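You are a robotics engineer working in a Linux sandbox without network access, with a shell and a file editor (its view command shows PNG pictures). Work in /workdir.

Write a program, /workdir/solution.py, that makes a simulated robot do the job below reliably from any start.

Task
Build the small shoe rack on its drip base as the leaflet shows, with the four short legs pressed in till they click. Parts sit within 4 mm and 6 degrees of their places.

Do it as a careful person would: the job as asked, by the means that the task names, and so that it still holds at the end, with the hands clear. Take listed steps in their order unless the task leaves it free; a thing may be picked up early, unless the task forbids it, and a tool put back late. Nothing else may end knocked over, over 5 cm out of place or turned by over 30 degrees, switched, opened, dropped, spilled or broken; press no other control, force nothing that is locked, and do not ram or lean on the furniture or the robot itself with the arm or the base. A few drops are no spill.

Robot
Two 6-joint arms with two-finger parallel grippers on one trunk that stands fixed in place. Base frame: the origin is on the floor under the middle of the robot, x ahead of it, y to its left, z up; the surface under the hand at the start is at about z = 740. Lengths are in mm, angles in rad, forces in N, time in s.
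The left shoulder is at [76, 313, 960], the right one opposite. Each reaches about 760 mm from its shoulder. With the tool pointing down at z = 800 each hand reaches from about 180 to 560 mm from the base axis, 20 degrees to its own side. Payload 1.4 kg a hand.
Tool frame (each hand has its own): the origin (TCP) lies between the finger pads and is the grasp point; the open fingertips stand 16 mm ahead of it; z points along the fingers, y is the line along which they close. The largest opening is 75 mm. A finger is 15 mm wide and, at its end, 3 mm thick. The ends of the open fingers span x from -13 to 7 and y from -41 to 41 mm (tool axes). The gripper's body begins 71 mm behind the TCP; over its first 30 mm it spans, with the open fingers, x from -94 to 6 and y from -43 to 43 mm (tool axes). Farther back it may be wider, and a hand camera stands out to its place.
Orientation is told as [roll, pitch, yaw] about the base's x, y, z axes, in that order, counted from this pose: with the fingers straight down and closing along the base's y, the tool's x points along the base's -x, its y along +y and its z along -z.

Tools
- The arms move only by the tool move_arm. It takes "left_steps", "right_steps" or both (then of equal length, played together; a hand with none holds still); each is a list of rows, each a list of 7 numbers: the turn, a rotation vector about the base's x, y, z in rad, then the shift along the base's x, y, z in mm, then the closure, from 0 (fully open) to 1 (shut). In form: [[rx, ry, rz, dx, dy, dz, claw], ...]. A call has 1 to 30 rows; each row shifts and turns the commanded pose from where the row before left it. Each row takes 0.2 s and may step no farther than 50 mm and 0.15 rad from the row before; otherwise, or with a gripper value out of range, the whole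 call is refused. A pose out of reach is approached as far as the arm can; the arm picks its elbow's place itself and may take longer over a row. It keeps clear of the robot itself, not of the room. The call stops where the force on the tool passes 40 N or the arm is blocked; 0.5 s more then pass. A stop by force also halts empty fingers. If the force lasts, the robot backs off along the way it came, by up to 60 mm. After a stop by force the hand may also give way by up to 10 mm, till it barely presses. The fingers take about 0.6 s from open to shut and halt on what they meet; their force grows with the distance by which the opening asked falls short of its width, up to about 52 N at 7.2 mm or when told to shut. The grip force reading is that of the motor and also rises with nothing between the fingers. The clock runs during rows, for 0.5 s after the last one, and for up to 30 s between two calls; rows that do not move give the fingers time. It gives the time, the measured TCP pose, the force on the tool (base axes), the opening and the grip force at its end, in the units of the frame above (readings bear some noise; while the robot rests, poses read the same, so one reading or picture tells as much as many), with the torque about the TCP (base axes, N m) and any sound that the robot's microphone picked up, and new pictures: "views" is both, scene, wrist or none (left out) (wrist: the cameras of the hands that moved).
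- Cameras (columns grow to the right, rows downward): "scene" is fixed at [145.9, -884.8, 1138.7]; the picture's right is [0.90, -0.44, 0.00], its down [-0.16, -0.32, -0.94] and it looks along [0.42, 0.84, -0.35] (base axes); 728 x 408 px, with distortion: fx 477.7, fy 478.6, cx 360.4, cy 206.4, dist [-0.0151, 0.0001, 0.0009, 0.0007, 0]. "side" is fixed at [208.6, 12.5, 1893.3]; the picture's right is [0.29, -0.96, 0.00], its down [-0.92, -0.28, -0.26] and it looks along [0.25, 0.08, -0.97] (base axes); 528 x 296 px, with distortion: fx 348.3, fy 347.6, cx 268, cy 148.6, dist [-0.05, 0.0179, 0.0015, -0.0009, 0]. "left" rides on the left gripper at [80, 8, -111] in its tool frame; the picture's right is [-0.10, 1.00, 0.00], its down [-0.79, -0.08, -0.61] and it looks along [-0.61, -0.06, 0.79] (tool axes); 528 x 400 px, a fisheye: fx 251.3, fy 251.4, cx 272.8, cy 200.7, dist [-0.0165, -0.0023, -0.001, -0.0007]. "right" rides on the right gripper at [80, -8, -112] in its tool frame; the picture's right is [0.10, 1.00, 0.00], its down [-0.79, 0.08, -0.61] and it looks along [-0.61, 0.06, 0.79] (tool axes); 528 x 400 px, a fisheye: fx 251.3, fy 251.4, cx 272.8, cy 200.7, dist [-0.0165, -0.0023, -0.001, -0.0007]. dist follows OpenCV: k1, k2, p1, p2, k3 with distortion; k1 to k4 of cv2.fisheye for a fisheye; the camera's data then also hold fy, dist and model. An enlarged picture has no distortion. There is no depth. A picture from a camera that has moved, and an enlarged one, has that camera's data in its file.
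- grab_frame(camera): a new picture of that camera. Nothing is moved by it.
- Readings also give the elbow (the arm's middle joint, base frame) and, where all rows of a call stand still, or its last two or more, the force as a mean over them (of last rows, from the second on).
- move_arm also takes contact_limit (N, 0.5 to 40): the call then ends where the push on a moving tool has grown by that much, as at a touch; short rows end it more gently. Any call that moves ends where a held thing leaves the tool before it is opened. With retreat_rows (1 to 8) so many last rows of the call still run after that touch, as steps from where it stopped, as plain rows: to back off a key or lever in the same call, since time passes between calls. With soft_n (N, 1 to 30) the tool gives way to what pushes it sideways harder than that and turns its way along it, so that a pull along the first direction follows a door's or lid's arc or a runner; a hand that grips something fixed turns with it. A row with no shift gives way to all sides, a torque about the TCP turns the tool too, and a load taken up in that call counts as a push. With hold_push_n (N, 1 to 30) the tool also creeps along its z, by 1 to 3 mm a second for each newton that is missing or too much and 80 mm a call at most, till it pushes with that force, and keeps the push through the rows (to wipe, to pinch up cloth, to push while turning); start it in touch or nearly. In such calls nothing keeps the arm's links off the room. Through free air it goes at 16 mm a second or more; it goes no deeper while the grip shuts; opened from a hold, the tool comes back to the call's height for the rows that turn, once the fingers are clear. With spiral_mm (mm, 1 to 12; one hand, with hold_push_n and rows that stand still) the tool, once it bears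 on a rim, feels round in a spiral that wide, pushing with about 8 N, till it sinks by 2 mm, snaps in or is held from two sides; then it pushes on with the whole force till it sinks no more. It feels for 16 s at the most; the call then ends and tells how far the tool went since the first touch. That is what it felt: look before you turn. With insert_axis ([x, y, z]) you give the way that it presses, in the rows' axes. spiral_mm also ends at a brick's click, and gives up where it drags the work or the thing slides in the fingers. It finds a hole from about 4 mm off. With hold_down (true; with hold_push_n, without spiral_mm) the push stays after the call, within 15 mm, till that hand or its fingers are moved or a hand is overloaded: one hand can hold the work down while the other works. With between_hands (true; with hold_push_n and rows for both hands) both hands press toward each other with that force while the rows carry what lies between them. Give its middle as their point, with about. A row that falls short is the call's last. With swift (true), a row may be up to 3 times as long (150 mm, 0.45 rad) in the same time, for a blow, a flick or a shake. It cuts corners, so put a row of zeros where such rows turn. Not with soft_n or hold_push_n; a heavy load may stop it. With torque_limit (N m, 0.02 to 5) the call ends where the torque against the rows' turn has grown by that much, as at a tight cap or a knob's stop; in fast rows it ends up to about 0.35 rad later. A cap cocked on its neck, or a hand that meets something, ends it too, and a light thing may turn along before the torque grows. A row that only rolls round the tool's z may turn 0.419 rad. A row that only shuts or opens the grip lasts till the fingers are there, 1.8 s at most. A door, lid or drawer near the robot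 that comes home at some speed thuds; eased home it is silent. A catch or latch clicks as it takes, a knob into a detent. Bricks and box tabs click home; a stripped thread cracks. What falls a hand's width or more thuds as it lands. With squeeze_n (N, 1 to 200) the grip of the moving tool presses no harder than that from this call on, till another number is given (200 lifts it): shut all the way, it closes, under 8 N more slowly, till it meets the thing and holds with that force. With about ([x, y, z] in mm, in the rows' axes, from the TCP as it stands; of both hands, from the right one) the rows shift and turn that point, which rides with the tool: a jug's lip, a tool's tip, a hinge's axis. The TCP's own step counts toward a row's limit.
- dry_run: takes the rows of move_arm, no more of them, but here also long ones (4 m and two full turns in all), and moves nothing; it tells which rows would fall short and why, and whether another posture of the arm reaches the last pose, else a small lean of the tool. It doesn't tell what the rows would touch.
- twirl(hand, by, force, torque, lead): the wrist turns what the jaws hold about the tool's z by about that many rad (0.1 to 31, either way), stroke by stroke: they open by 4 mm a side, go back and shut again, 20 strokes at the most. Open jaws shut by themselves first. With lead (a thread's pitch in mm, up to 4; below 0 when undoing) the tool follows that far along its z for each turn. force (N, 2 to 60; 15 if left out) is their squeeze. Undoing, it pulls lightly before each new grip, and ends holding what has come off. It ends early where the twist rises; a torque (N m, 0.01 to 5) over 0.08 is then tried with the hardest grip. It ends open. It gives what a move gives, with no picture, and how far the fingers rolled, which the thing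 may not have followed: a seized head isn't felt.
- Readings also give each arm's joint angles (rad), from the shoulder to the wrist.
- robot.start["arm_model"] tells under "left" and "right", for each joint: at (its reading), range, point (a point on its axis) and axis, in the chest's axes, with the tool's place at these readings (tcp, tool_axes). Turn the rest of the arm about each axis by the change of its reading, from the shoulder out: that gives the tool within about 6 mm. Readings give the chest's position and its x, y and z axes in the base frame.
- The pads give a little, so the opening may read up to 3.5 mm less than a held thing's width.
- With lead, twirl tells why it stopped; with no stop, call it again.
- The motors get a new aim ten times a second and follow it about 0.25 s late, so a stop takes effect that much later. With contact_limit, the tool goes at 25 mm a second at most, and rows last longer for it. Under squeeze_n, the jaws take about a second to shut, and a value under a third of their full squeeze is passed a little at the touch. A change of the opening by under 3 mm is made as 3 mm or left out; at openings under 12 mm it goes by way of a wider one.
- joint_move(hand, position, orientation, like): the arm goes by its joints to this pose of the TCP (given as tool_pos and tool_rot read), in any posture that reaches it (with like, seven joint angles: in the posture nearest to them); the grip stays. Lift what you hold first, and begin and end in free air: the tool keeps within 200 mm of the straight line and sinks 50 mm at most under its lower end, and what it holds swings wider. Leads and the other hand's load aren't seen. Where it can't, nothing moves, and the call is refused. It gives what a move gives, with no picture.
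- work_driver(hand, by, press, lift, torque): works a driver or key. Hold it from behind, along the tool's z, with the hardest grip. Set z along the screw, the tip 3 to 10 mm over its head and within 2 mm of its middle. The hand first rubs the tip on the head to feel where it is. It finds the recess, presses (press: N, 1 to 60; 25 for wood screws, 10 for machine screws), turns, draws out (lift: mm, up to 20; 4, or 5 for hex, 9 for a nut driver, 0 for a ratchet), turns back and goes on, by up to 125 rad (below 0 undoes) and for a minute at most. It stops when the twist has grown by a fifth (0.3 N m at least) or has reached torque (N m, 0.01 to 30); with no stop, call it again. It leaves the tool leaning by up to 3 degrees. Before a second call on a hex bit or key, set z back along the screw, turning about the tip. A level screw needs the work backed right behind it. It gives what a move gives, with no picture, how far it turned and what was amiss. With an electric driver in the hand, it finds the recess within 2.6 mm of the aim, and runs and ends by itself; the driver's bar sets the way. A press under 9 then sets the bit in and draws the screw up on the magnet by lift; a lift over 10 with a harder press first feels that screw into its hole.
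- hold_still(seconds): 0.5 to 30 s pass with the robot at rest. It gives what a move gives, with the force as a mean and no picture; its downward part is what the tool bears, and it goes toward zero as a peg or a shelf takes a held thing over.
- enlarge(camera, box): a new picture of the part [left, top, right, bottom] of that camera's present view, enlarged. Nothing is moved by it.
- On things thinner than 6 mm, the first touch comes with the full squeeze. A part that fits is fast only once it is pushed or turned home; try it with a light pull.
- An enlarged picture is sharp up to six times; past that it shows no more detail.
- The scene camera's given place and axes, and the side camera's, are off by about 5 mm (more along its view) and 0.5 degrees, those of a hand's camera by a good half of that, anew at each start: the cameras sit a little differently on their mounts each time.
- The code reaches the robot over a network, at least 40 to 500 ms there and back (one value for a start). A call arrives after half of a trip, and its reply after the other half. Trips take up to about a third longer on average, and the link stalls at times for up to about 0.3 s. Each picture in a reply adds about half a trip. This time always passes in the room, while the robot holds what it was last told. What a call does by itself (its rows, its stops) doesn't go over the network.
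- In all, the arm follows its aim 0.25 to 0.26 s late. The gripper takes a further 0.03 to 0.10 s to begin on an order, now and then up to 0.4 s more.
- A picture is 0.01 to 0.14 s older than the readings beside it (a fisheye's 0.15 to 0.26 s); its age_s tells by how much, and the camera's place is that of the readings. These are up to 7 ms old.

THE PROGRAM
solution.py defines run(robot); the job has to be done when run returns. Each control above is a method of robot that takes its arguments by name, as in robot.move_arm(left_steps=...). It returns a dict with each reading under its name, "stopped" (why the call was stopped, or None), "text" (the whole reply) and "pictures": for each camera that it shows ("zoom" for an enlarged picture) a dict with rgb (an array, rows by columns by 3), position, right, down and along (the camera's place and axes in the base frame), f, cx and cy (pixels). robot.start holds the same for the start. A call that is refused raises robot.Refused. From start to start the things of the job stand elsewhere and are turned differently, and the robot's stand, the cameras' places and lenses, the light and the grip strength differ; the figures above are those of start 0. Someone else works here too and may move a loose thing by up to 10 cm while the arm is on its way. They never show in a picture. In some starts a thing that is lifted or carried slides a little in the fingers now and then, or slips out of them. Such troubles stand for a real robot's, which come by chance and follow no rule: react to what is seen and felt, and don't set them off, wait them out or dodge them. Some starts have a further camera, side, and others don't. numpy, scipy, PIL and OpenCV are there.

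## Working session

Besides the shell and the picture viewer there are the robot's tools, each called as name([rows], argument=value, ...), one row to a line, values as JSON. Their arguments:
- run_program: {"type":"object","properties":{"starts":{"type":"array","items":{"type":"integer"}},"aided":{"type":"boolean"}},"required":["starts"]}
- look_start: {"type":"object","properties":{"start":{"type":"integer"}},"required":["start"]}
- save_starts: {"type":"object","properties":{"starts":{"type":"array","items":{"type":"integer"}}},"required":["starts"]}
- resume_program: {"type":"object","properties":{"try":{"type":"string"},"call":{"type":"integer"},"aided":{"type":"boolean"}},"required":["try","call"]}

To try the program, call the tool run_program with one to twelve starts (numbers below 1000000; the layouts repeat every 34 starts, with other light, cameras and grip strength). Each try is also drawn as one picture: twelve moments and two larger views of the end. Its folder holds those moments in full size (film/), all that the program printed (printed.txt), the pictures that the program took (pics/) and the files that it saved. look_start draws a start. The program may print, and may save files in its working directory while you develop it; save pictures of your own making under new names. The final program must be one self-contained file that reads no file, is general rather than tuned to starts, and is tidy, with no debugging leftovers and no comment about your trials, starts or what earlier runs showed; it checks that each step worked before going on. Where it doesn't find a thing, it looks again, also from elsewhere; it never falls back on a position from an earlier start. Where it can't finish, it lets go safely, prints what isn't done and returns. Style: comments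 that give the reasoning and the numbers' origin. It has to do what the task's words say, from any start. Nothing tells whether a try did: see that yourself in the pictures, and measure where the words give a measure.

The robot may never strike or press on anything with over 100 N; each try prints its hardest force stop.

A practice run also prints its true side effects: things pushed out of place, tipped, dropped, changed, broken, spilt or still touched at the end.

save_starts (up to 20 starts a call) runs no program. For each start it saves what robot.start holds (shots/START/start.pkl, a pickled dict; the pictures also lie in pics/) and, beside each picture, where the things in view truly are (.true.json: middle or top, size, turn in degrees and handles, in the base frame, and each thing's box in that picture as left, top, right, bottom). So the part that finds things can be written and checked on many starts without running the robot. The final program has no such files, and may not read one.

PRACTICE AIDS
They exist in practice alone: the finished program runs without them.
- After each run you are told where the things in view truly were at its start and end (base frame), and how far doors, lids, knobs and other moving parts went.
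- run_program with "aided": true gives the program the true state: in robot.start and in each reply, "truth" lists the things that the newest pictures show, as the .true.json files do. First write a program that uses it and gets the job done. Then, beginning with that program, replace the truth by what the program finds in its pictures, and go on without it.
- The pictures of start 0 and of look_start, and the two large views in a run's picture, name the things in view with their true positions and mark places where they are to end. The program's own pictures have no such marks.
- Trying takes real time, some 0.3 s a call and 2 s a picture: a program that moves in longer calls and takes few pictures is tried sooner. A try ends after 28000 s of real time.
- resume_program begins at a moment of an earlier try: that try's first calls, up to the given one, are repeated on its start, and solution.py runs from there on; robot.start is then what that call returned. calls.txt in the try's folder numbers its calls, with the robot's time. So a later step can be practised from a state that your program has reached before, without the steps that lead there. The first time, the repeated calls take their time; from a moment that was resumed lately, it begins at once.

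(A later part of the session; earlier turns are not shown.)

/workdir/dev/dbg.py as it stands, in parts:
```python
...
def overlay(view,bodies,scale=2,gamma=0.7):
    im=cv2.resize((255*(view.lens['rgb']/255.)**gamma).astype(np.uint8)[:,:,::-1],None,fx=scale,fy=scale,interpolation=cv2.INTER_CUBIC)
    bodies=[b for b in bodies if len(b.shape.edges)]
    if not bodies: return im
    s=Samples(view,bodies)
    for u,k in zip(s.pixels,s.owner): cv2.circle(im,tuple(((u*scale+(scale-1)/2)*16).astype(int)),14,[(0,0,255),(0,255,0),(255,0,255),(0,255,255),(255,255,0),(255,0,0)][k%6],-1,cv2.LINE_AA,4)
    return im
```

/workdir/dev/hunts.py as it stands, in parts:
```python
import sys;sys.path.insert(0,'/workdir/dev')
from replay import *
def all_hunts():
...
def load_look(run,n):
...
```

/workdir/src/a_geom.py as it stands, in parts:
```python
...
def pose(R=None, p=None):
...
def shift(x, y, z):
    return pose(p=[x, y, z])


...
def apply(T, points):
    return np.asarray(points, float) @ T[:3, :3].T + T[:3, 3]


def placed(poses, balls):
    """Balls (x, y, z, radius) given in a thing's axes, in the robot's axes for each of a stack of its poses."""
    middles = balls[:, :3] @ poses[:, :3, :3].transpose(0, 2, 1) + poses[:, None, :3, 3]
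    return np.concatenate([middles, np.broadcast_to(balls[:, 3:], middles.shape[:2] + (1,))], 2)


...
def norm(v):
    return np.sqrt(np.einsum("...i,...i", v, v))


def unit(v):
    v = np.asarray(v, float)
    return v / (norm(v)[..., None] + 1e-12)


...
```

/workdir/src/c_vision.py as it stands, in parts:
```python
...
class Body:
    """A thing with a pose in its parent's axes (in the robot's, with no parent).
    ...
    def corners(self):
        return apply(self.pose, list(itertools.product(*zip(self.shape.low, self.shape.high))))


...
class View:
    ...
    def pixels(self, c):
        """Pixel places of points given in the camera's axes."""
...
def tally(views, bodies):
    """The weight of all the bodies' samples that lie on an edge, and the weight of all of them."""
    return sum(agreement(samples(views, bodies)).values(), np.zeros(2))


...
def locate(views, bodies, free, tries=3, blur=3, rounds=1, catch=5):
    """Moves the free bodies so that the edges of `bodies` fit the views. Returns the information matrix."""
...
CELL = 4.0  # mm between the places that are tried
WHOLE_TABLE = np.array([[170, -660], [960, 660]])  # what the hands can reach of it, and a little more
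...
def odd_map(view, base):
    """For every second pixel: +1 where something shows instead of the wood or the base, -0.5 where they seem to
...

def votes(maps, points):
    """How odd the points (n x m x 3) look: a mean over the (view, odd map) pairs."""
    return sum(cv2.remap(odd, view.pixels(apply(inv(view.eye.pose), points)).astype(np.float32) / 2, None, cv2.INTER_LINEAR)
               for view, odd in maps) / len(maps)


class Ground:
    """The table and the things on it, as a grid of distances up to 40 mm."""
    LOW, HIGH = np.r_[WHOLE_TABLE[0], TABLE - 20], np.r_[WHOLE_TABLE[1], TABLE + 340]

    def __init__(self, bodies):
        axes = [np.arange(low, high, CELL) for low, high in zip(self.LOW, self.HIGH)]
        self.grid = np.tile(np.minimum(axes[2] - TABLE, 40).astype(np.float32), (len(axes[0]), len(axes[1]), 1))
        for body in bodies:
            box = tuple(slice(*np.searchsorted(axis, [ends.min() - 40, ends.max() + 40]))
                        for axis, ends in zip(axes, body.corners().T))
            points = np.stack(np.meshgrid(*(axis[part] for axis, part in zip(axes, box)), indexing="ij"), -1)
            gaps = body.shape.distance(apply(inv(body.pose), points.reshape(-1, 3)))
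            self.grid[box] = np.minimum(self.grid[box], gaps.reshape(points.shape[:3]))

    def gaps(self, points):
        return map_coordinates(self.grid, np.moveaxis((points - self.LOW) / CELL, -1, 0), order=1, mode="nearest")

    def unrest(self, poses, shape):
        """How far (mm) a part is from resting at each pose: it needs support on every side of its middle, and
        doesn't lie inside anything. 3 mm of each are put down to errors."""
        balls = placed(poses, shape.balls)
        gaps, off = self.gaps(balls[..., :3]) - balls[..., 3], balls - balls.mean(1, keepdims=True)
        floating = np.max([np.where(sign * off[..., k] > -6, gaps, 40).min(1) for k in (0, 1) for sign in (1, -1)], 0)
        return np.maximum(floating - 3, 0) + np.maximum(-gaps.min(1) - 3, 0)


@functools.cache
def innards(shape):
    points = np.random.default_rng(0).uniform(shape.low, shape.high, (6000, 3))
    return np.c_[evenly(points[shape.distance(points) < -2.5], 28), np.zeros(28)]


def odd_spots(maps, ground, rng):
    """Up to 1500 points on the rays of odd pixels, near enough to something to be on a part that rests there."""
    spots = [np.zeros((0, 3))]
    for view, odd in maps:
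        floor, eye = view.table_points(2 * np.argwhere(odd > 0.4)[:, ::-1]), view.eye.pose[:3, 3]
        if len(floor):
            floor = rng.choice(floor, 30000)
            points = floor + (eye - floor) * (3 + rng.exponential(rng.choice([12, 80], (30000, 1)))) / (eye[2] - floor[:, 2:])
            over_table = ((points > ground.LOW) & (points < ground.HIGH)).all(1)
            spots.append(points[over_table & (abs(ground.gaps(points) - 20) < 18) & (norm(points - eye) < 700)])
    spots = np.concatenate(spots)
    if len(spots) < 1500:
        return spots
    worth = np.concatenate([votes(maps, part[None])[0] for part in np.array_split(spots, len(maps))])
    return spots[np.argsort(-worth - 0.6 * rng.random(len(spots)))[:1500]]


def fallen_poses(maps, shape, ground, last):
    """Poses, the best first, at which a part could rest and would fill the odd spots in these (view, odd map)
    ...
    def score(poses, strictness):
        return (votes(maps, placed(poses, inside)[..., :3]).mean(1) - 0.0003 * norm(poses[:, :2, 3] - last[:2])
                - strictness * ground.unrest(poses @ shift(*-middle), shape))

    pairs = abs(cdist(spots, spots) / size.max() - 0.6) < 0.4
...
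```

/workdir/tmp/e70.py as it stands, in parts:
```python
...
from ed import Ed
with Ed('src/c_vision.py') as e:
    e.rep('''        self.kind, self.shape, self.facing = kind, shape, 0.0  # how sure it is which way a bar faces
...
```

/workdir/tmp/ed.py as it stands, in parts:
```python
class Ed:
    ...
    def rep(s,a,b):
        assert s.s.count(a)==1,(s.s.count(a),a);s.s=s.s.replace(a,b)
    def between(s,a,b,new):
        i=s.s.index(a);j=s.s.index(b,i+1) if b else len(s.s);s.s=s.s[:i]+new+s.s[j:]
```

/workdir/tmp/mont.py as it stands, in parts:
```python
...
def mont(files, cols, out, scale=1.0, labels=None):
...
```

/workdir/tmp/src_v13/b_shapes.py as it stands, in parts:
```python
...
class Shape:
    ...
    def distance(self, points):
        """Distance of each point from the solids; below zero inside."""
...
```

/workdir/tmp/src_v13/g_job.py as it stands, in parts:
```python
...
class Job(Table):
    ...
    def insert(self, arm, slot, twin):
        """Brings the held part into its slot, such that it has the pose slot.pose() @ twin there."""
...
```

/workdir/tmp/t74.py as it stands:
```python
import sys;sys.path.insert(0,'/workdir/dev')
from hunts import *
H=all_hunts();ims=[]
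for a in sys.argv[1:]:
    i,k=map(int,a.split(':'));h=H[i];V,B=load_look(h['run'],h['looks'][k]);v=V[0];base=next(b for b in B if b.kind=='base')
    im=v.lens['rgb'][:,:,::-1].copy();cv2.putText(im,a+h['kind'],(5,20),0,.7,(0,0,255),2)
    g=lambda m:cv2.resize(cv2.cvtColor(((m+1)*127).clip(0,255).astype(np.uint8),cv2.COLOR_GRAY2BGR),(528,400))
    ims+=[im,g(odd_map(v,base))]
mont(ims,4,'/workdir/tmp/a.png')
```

View /workdir/tmp/a.png

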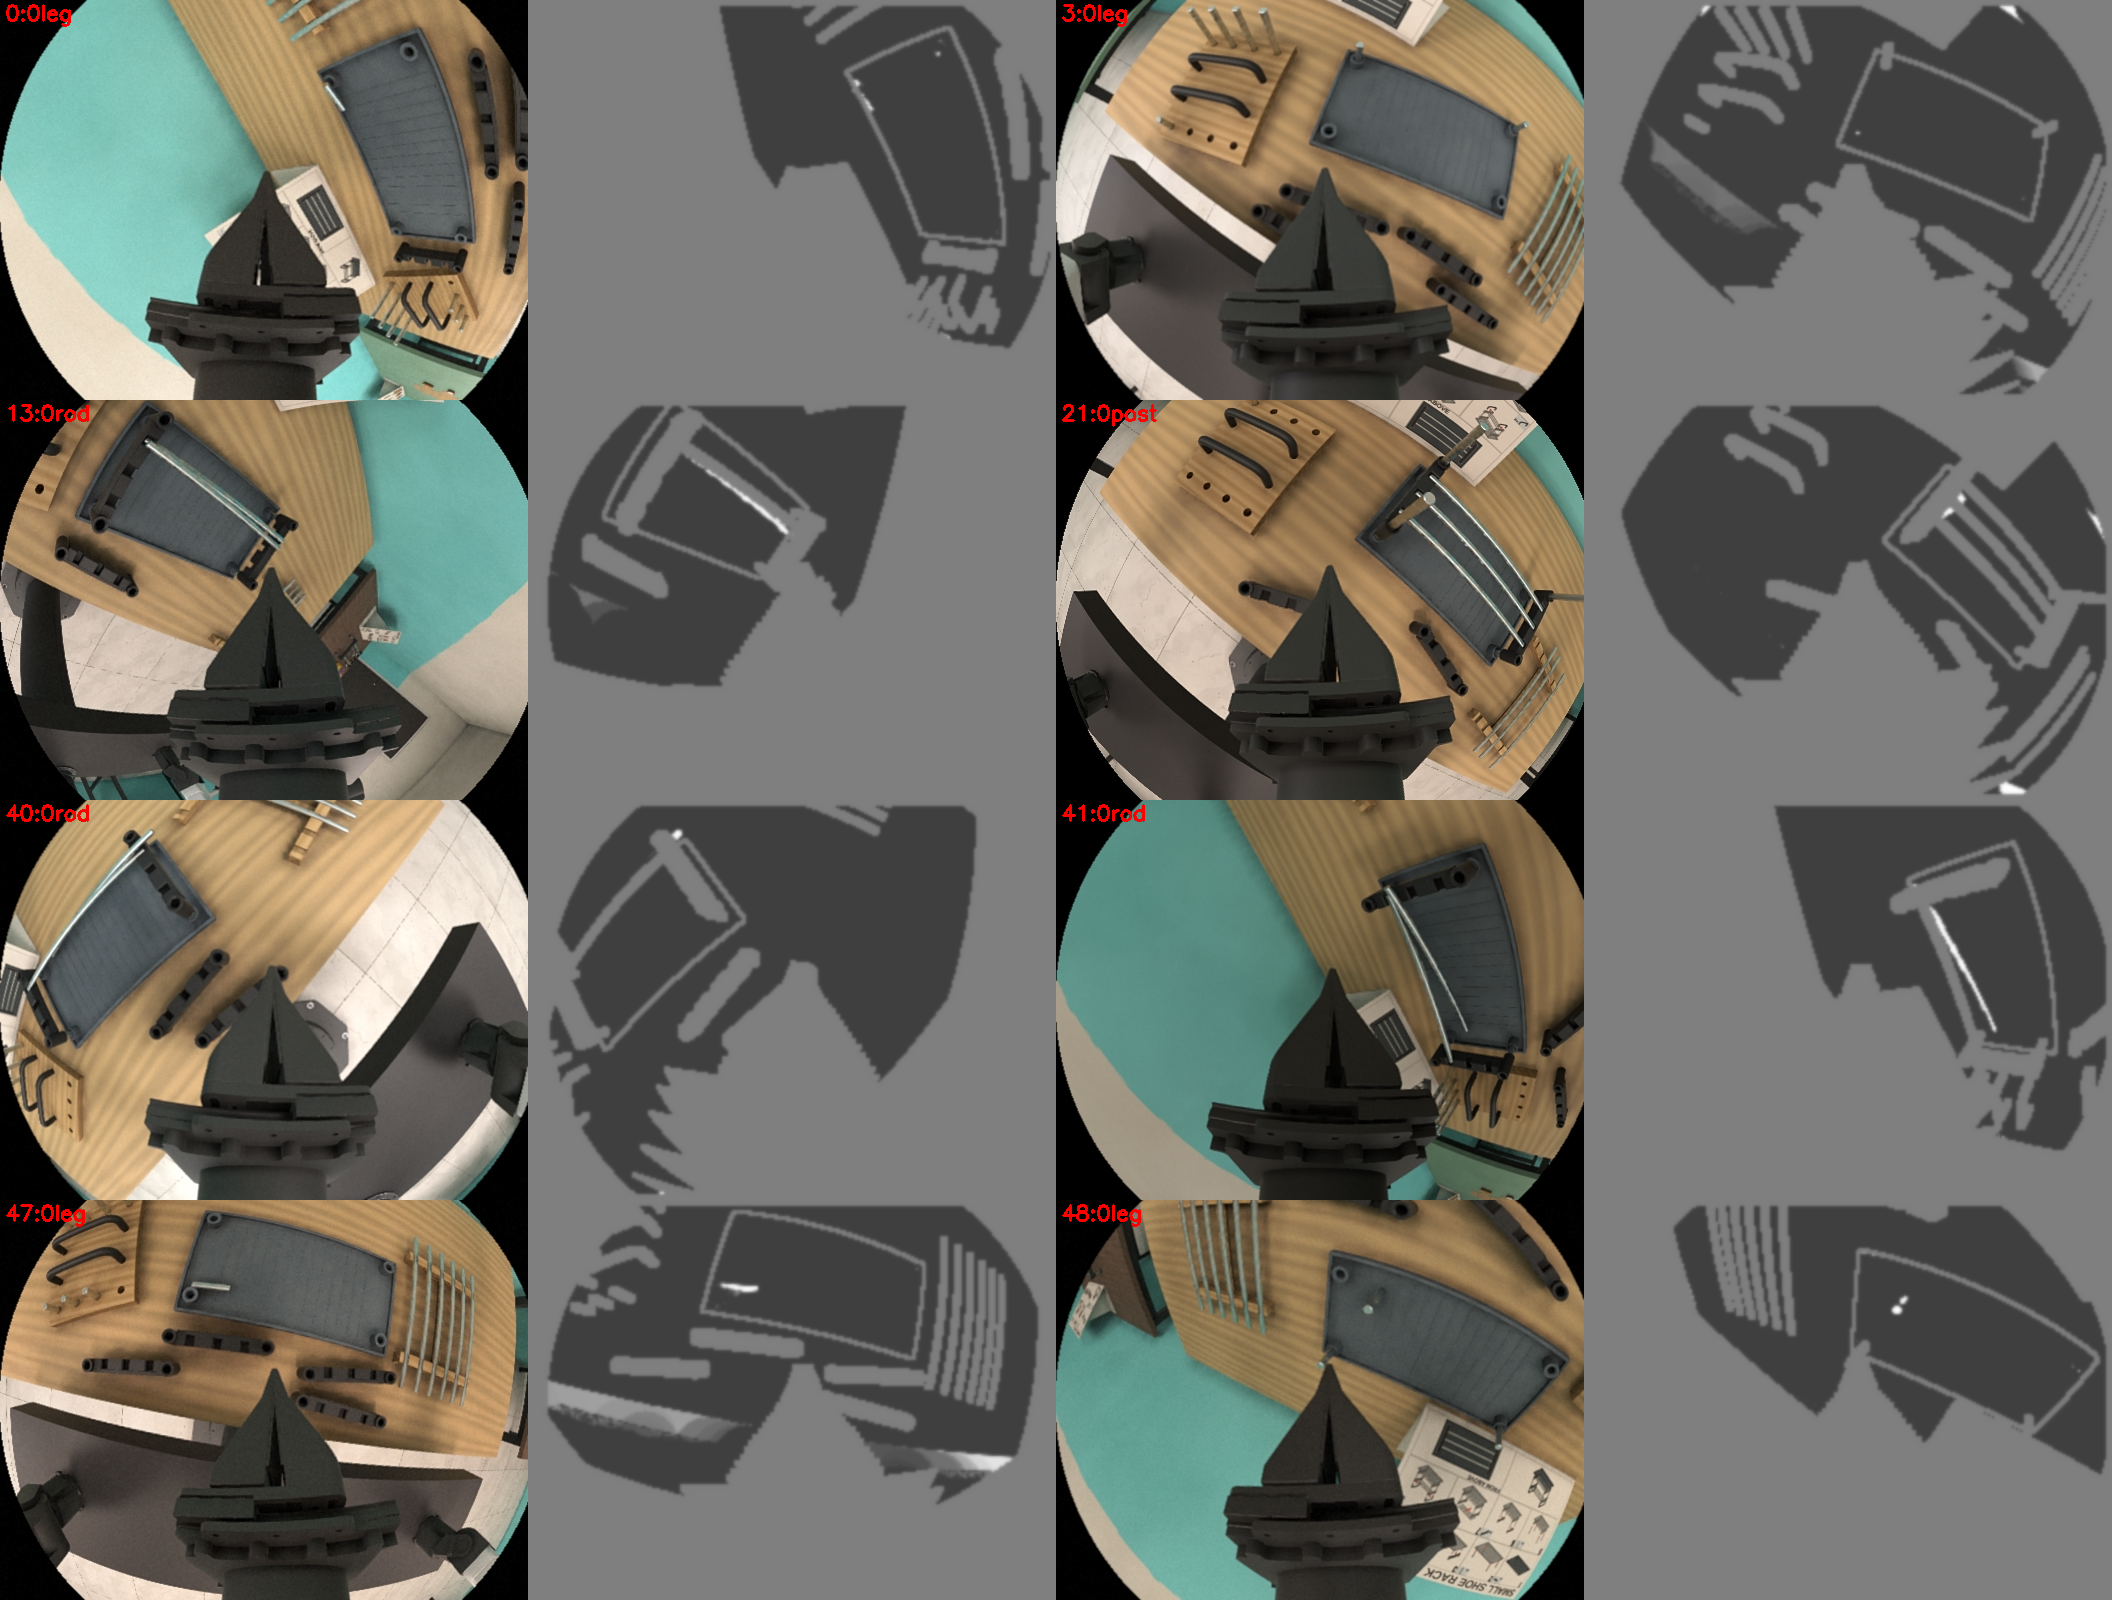

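```bash
cd /workdir && cat > tmp/t75.py <<'EOF'
import sys;sys.path.insert(0,'/workdir/dev')
from hunts import *
H=all_hunts()
N=int(os.environ.get('N',3));ims=[]
def mid(T,shape): return apply(T,(shape.low+shape.high)/2)
for a in sys.argv[1:]:
    h=H[int(a)];maps=[];views=[];shape=SHAPES[h['kind']];part=Body(h['kind'],shape)
    p,z,y=h['last'];z=unit(z);y=unit(y-z*(y@z));R=pose(np.c_[np.cross(y,z),y,z],p)
    print('CASE',a,h['run'],h['kind'],'n',len(h['looks']),'agreed',h['agreed'],'mid',mid(R,shape).round(),'axis',R[:3,np.argmax(shape.high-shape.low)].round(2),flush=True)
    ground=None
    for n in h['looks'][:N]:
        V,B=load_look(h['run'],n);base=next(b for b in B if b.kind=='base');t0=time.time()
        if ground is None: ground=Ground(B)
        t1=time.time()
        maps=maps[-2:]+[(V[0],odd_map(V[0],base))];views=views[-4:]+V
        starts=fallen_poses(maps,shape,ground,mid(R,shape)+[60,60,0]);t2=time.time();out=[]
        for T in starts:
            v0=votes(maps,placed(T[None],innards(shape))[...,:3]).mean()
            best=[]
            for F in FLIPS[:4 if h['kind']=='bar' else 1]:
                part.put(None,T@F,FALLEN);locate(views,[part],[part],tries=2);hit,total=tally(views,[part]);U=part.pose
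                v=votes(maps,placed(U[None],innards(shape))[...,:3]).mean();u=ground.unrest(U[None],shape)[0]
                best.append((hit-(GONE+0.02*u-0.3*max(v,0))*total,hit/(total+1e-9),total,v0,v,u,U))
            out.append(max(best,key=lambda r:r[0]))
        out.sort(key=lambda r:-r[0])
        print(f'  look {n} {t1-t0:.0f}/{t2-t1:.0f}/{time.time()-t2:.0f}s',' | '.join(f"w{w:.0f} h{s:.2f}/{t:.0f} v{v0:.2f}>{v:.2f} u{u:.0f} {mid(U,shape).round()}"+(f"{U[:3,np.argmax(shape.high-shape.low)].round(2)}" if i==0 else '') for i,(w,s,t,v0,v,u,U) in enumerate(out[:2])),flush=True)
    if out: part.rel=out[0][-1]
    im=overlay(V[0],[part],1);cv2.putText(im,a+h['kind'],(5,20),0,.7,(0,0,255),2);ims.append(im)
mont(ims,4,os.environ.get('OUT','/workdir/tmp/a.png'))
EOF
export OMP_NUM_THREADS=1 OPENBLAS_NUM_THREADS=1; (OUT=/workdir/tmp/b.png python3 tmp/t75.py 41 46 47 48 52 53 > tmp/o2.txt 2>&1 &) ; python3 tmp/t75.py 0 3 13 20 21 40; sleep 8; cat tmp/o2.txt
```

```text
CASE 0 034_start11 leg n 8 agreed 2 mid [ 582. -197.  769.] axis [ 0.19  0.86 -0.48]
  look 10 1/0/0s w2 h0.55/10 v0.37>0.35 u3 [ 579. -182.  770.][-0.51 -0.41  0.76] | w1 h0.40/8 v0.42>0.37 u3 [ 588. -182.  759.]
  look 11 0/1/0s w12 h0.66/30 v0.44>0.36 u0 [ 591. -200.  758.][-0.14  0.98  0.1 ] | w5 h0.55/22 v0.50>0.46 u3 [ 588. -184.  759.]
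  look 12 0/1/1s w30 h0.54/110 v0.53>0.40 u0 [ 586. -198.  768.][-0.15 -0.88  0.45] | w22 h0.51/108 v0.52>0.41 u2 [ 586. -199.  767.]
CASE 3 034_start19 leg n 16 agreed 0 mid [179. 543. 777.] axis [-0.19  0.86 -0.48]
  look 28 1/0/0s w1 h0.27/10 v0.92>0.92 u1 [882.  49. 750.][-0.93  0.21  0.3 ] | w1 h0.27/11 v0.91>0.91 u3 [879.  46. 752.]
  look 29 0/1/0s w1 h0.34/17 v0.67>0.65 u4 [874.  59. 751.][-0.87  0.21  0.44] | w0 h0.35/17 v0.65>0.65 u7 [863.  60. 756.]
  look 30 0/1/0s w1 h0.32/20 v0.38>0.37 u1 [878.  56. 748.][-0.93  0.23  0.27] | w0 h0.38/17 v0.45>0.45 u5 [868.  60. 754.]
CASE 13 036_start37 rod n 13 agreed 2 mid [580. 644. 876.] axis [-0.48 -0.1   0.87]
  look 143 1/1/0s w19 h0.78/34 v0.66>0.52 u0 [656.  -7. 820.][ 0.17 -0.9  -0.4 ] | w18 h0.75/35 v0.70>0.49 u0 [658. -20. 819.]
  look 144 0/1/1s w39 h0.58/165 v0.36>0.12 u0 [653.  20. 826.][ 0.22 -0.92 -0.31] | w26 h0.49/151 v0.37>0.21 u0 [660. -22. 824.]
  look 145 0/1/0s 
CASE 20 036_start50 post n 3 agreed 2 mid [269. 343. 794.] axis [-0.1 -0.6  0.8]
  look 57 1/1/0s w3 h0.33/29 v0.53>0.53 u0 [279.  79. 806.][0.1  0.05 0.99] | w3 h0.50/9 v0.93>0.91 u4 [ 276. -620.  752.]
  look 58 0/1/0s w-1 h0.28/30 v0.27>0.26 u0 [279.  80. 805.][0.1  0.06 0.99]
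  look 59 0/1/0s w-9 h0.26/34 v0.18>0.18 u10 [279.  79. 806.][0.1  0.05 0.99]
CASE 21 036_start50 post n 16 agreed 1 mid [550. 103. 864.] axis [-0. -0. -1.]
  look 62 1/1/0s w6 h0.64/12 v0.78>0.70 u0 [630.  57. 803.][ 0.55 -0.14 -0.83] | w6 h0.55/15 v0.76>0.65 u0 [621.  59. 818.]
  look 63 0/1/0s w4 h0.50/15 v0.49>0.48 u0 [ 280. -559.  748.][0.11 0.99 0.1 ] | w4 h0.44/17 v0.50>0.49 u0 [ 279. -569.  747.]
  look 64 0/1/1s w-23 h0.22/144 v0.27>-0.02 u0 [607.  46. 796.][-0.67  0.22  0.71] | w-24 h0.24/154 v0.30>0.08 u2 [572.  67. 823.]
CASE 40 045_start22 rod n 26 agreed 0 mid [ 638. -107.  803.] axis [-0.38 -0.89  0.27]
  look 34 1/1/0s w-14 h-0.43/15 v0.98>0.98 u22 [ 753. -253.  654.][-0.65  0.11  0.75] | w-17 h-0.48/17 v0.97>0.96 u22 [ 732. -250.  677.]
  look 35 0/1/0s 
  look 36 0/1/0s 
CASE 41 045_start24 rod n 21 agreed 2 mid [534. -89. 798.] axis [ 0.    0.98 -0.2 ]
  look 28 1/1/0s w1 h0.68/8 v0.96>0.96 u22 [626. -75. 675.][-0.54 -0.34  0.77] | w1 h0.64/7 v0.96>0.96 u22 [645. -62. 648.]
  look 29 0/1/1s w46 h0.54/185 v0.57>0.33 u1 [535. -86. 797.][ 0.02  0.96 -0.27] | w42 h0.54/169 v0.52>0.30 u0 [535. -62. 790.]
  look 30 0/1/2s w58 h0.52/276 v0.51>0.39 u2 [536. -76. 793.][-0.03 -0.96  0.29] | w55 h0.48/295 v0.55>0.38 u1 [535. -84. 797.]
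CASE 46 045_start29 leg n 10 agreed 2 mid [390. 138. 780.] axis [-0.1  -0.87  0.48]
  look 13 1/1/0s w5 h0.58/13 v0.65>0.62 u0 [393. 151. 781.][-0.04  0.18 -0.98] | w4 h0.61/10 v0.65>0.65 u0 [392. 136. 759.]
  look 14 0/1/0s w10 h0.62/24 v0.66>0.62 u0 [390. 141. 758.][-0.08  0.99  0.1 ]
  look 15 0/1/0s w14 h0.60/35 v0.64>0.59 u0 [391. 141. 756.][ 0.07 -0.99 -0.09]
CASE 47 045_start29 leg n 26 agreed 0 mid [ 370. -145.  779.] axis [-0. -0.  1.]
  look 26 1/1/0s w2 h0.50/11 v0.74>0.75 u7 [386. 134. 775.][-0.26  0.2   0.94] | w1 h0.45/9 v0.82>0.82 u7 [386. 126. 776.]
  look 27 0/1/0s w10 h0.62/23 v0.68>0.67 u0 [391. 141. 756.][ 0.03  0.98 -0.2 ] | w6 h0.48/21 v0.74>0.69 u0 [387. 125. 775.]
  look 28 0/1/0s w7 h0.43/30 v0.68>0.61 u0 [385. 145. 774.][ 0.25  0.23 -0.94] | w6 h0.49/21 v0.77>0.76 u3 [389. 128. 762.]
CASE 48 045_start30 leg n 26 agreed 0 mid [536. 292. 775.] axis [ 0.11  0.84 -0.53]
  look 16 1/0/0s w6 h0.96/9 v0.87>0.85 u5 [599.  34. 759.][-0.52  0.22  0.83] | w6 h0.89/12 v0.85>0.83 u13 [593.  36. 770.]
  look 17 0/1/0s w18 h0.69/52 v0.18>0.11 u0 [573.  43. 779.][-0.19  0.1   0.98] | w2 h0.58/40 v0.25>0.17 u11 [578.  53. 779.]
  look 18 0/1/1s w17 h0.63/117 v0.42>0.46 u12 [580.  55. 780.][-0.37 -0.3   0.88] | w13 h0.51/80 v0.40>0.40 u4 [586.  57. 770.]
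CASE 52 045_start33 rod n 26 agreed 1 mid [451.  42. 957.] axis [-0.1   0.99 -0.1 ]
  look 82 1/1/0s w-11 h0.04/51 v0.94>0.46 u0 [491. -64. 942.][ 0.64  0.23 -0.73] | w-11 h0.11/35 v0.97>0.13 u5 [559. -44. 865.]
  look 83 0/1/1s w-38 h0.04/78 v0.33>0.01 u7 [ 600. -110.  821.][-0.56  0.63  0.54] | w-41 h0.07/178 v0.33>0.27 u0 [536. -31. 869.]
  look 84 0/1/1s w-55 h0.20/188 v0.34>-0.18 u6 [503. -54. 932.][ 0.55  0.35 -0.76] | w-89 h0.12/204 v0.37>-0.07 u9 [536. -33. 879.]
CASE 53 046_start54 post n 26 agreed 0 mid [647.  49. 877.] axis [-0. -0.  1.]
  look 38 1/1/0s w11 h0.51/27 v1.00>0.96 u0 [323. -52. 748.][ 0.04 -1.    0.09] | w9 h0.47/25 v1.00>0.98 u1 [322. -41. 747.]
  look 39 0/1/0s w11 h0.58/36 v0.49>0.31 u0 [ 569. -162.  756.][-0.7  -0.72  0.02] | w7 h0.54/32 v0.38>0.23 u0 [ 580. -150.  756.]
  look 40 0/1/0s w17 h0.60/54 v0.49>0.34 u0 [ 570. -164.  754.][-0.68 -0.74  0.  ] | w11 h0.54/45 v0.38>0.28 u0 [ 582. -153.  753.]
```

```bash
cd /workdir && cat > tmp/e1.py <<'EOF'
import sys;sys.path.insert(0,'/workdir/tmp')
from ed import Ed
with Ed('src/c_vision.py') as e:
    e.between("def votes(maps, points):","@functools.cache\ndef innards",'''def votes(maps, points):
    """How odd the points (n x m x 3) look, in each of the (view, odd map) pairs."""
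    return np.array([cv2.remap(odd, view.pixels(apply(inv(view.eye.pose), points)).astype(np.float32) / 2, None,
                               cv2.INTER_LINEAR) for view, odd in maps])


def oddness(maps, poses, shape):
    """How well a part fills odd spots at each pose, up to 1. Seen end on, it explains less of them."""
    points, along = placed(poses, innards(shape))[..., :3], poses[:, :3, np.argmax(shape.high - shape.low)]
    ends = np.array([(unit(points.mean(1) - view.eye.pose[:3, 3]) * along).sum(1) for view, _ in maps])
    return (votes(maps, points).mean(2) * np.sqrt(1 - 0.85 * ends**2)).mean(0)


class Ground:
    """The table and the things on it, whose distances are tabled up to 40 mm."""
    LOW, HIGH = np.r_[WHOLE_TABLE[0], TABLE], np.r_[WHOLE_TABLE[1], TABLE + 340]

    def __init__(self, bodies):
        axes = [np.arange(low, high, CELL) for low, high in zip(self.LOW, self.HIGH)]
        self.grid = np.full([len(axis) for axis in axes], 40, np.float32)
        for body in bodies:
            box = tuple(slice(*np.searchsorted(axis, [ends.min() - 40, ends.max() + 40]))
                        for axis, ends in zip(axes, body.corners().T))
            points = np.stack(np.meshgrid(*(axis[part] for axis, part in zip(axes, box)), indexing="ij"), -1)
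            gaps = body.shape.distance(apply(inv(body.pose), points.reshape(-1, 3)))
            self.grid[box] = np.minimum(self.grid[box], gaps.reshape(points.shape[:3]))

    def gaps(self, points):
        cells = np.moveaxis((points - self.LOW) / CELL, -1, 0)
        return np.minimum(map_coordinates(self.grid, cells, order=1, mode="nearest"), points[..., 2] - TABLE)

    def unrest(self, poses, shape):
        """How far (mm) a part is from resting at each pose: it needs support on every side of its middle, and
        doesn't lie inside anything. 3 mm of each are put down to errors."""
        balls = placed(poses, shape.balls)
        gaps, off = self.gaps(balls[..., :3]) - balls[..., 3], balls - balls.mean(1, keepdims=True)
        floating = np.max([np.where(sign * off[..., k] > -6, gaps, 40).min(1) for k in (0, 1) for sign in (1, -1)], 0)
        return np.maximum(floating - 3, 0) + np.maximum(-gaps.min(1) - 3, 0)


''')
    e.rep("votes(maps, part[None])[0] for part","votes(maps, part[None]).mean((0, 1)) for part")
    e.rep('''        return (votes(maps, placed(poses, inside)[..., :3]).mean(1) - 0.0003 * norm(poses[:, :2, 3] - last[:2])
                - strictness * ground.unrest(poses @ shift(*-middle), shape))
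''','''        away, poses = norm(poses[:, :2, 3] - last[:2]), poses @ shift(*-middle)
        return oddness(maps, poses, shape) - 0.0003 * away - strictness * ground.unrest(poses, shape)
''')
with Ed('tmp/t75.py') as e:
    e.rep("v0=votes(maps,placed(T[None],innards(shape))[...,:3]).mean()","v0=oddness(maps,T[None],shape)[0]")
    e.rep("v=votes(maps,placed(U[None],innards(shape))[...,:3]).mean()","v=oddness(maps,U[None],shape)[0]")
EOF
python3 tmp/e1.py; export OMP_NUM_THREADS=1 OPENBLAS_NUM_THREADS=1; python3 tmp/t74.py 52:0 52:1 52:2 21:0 21:1 21:2 40:1 40:2
```

```text
(no output)
```

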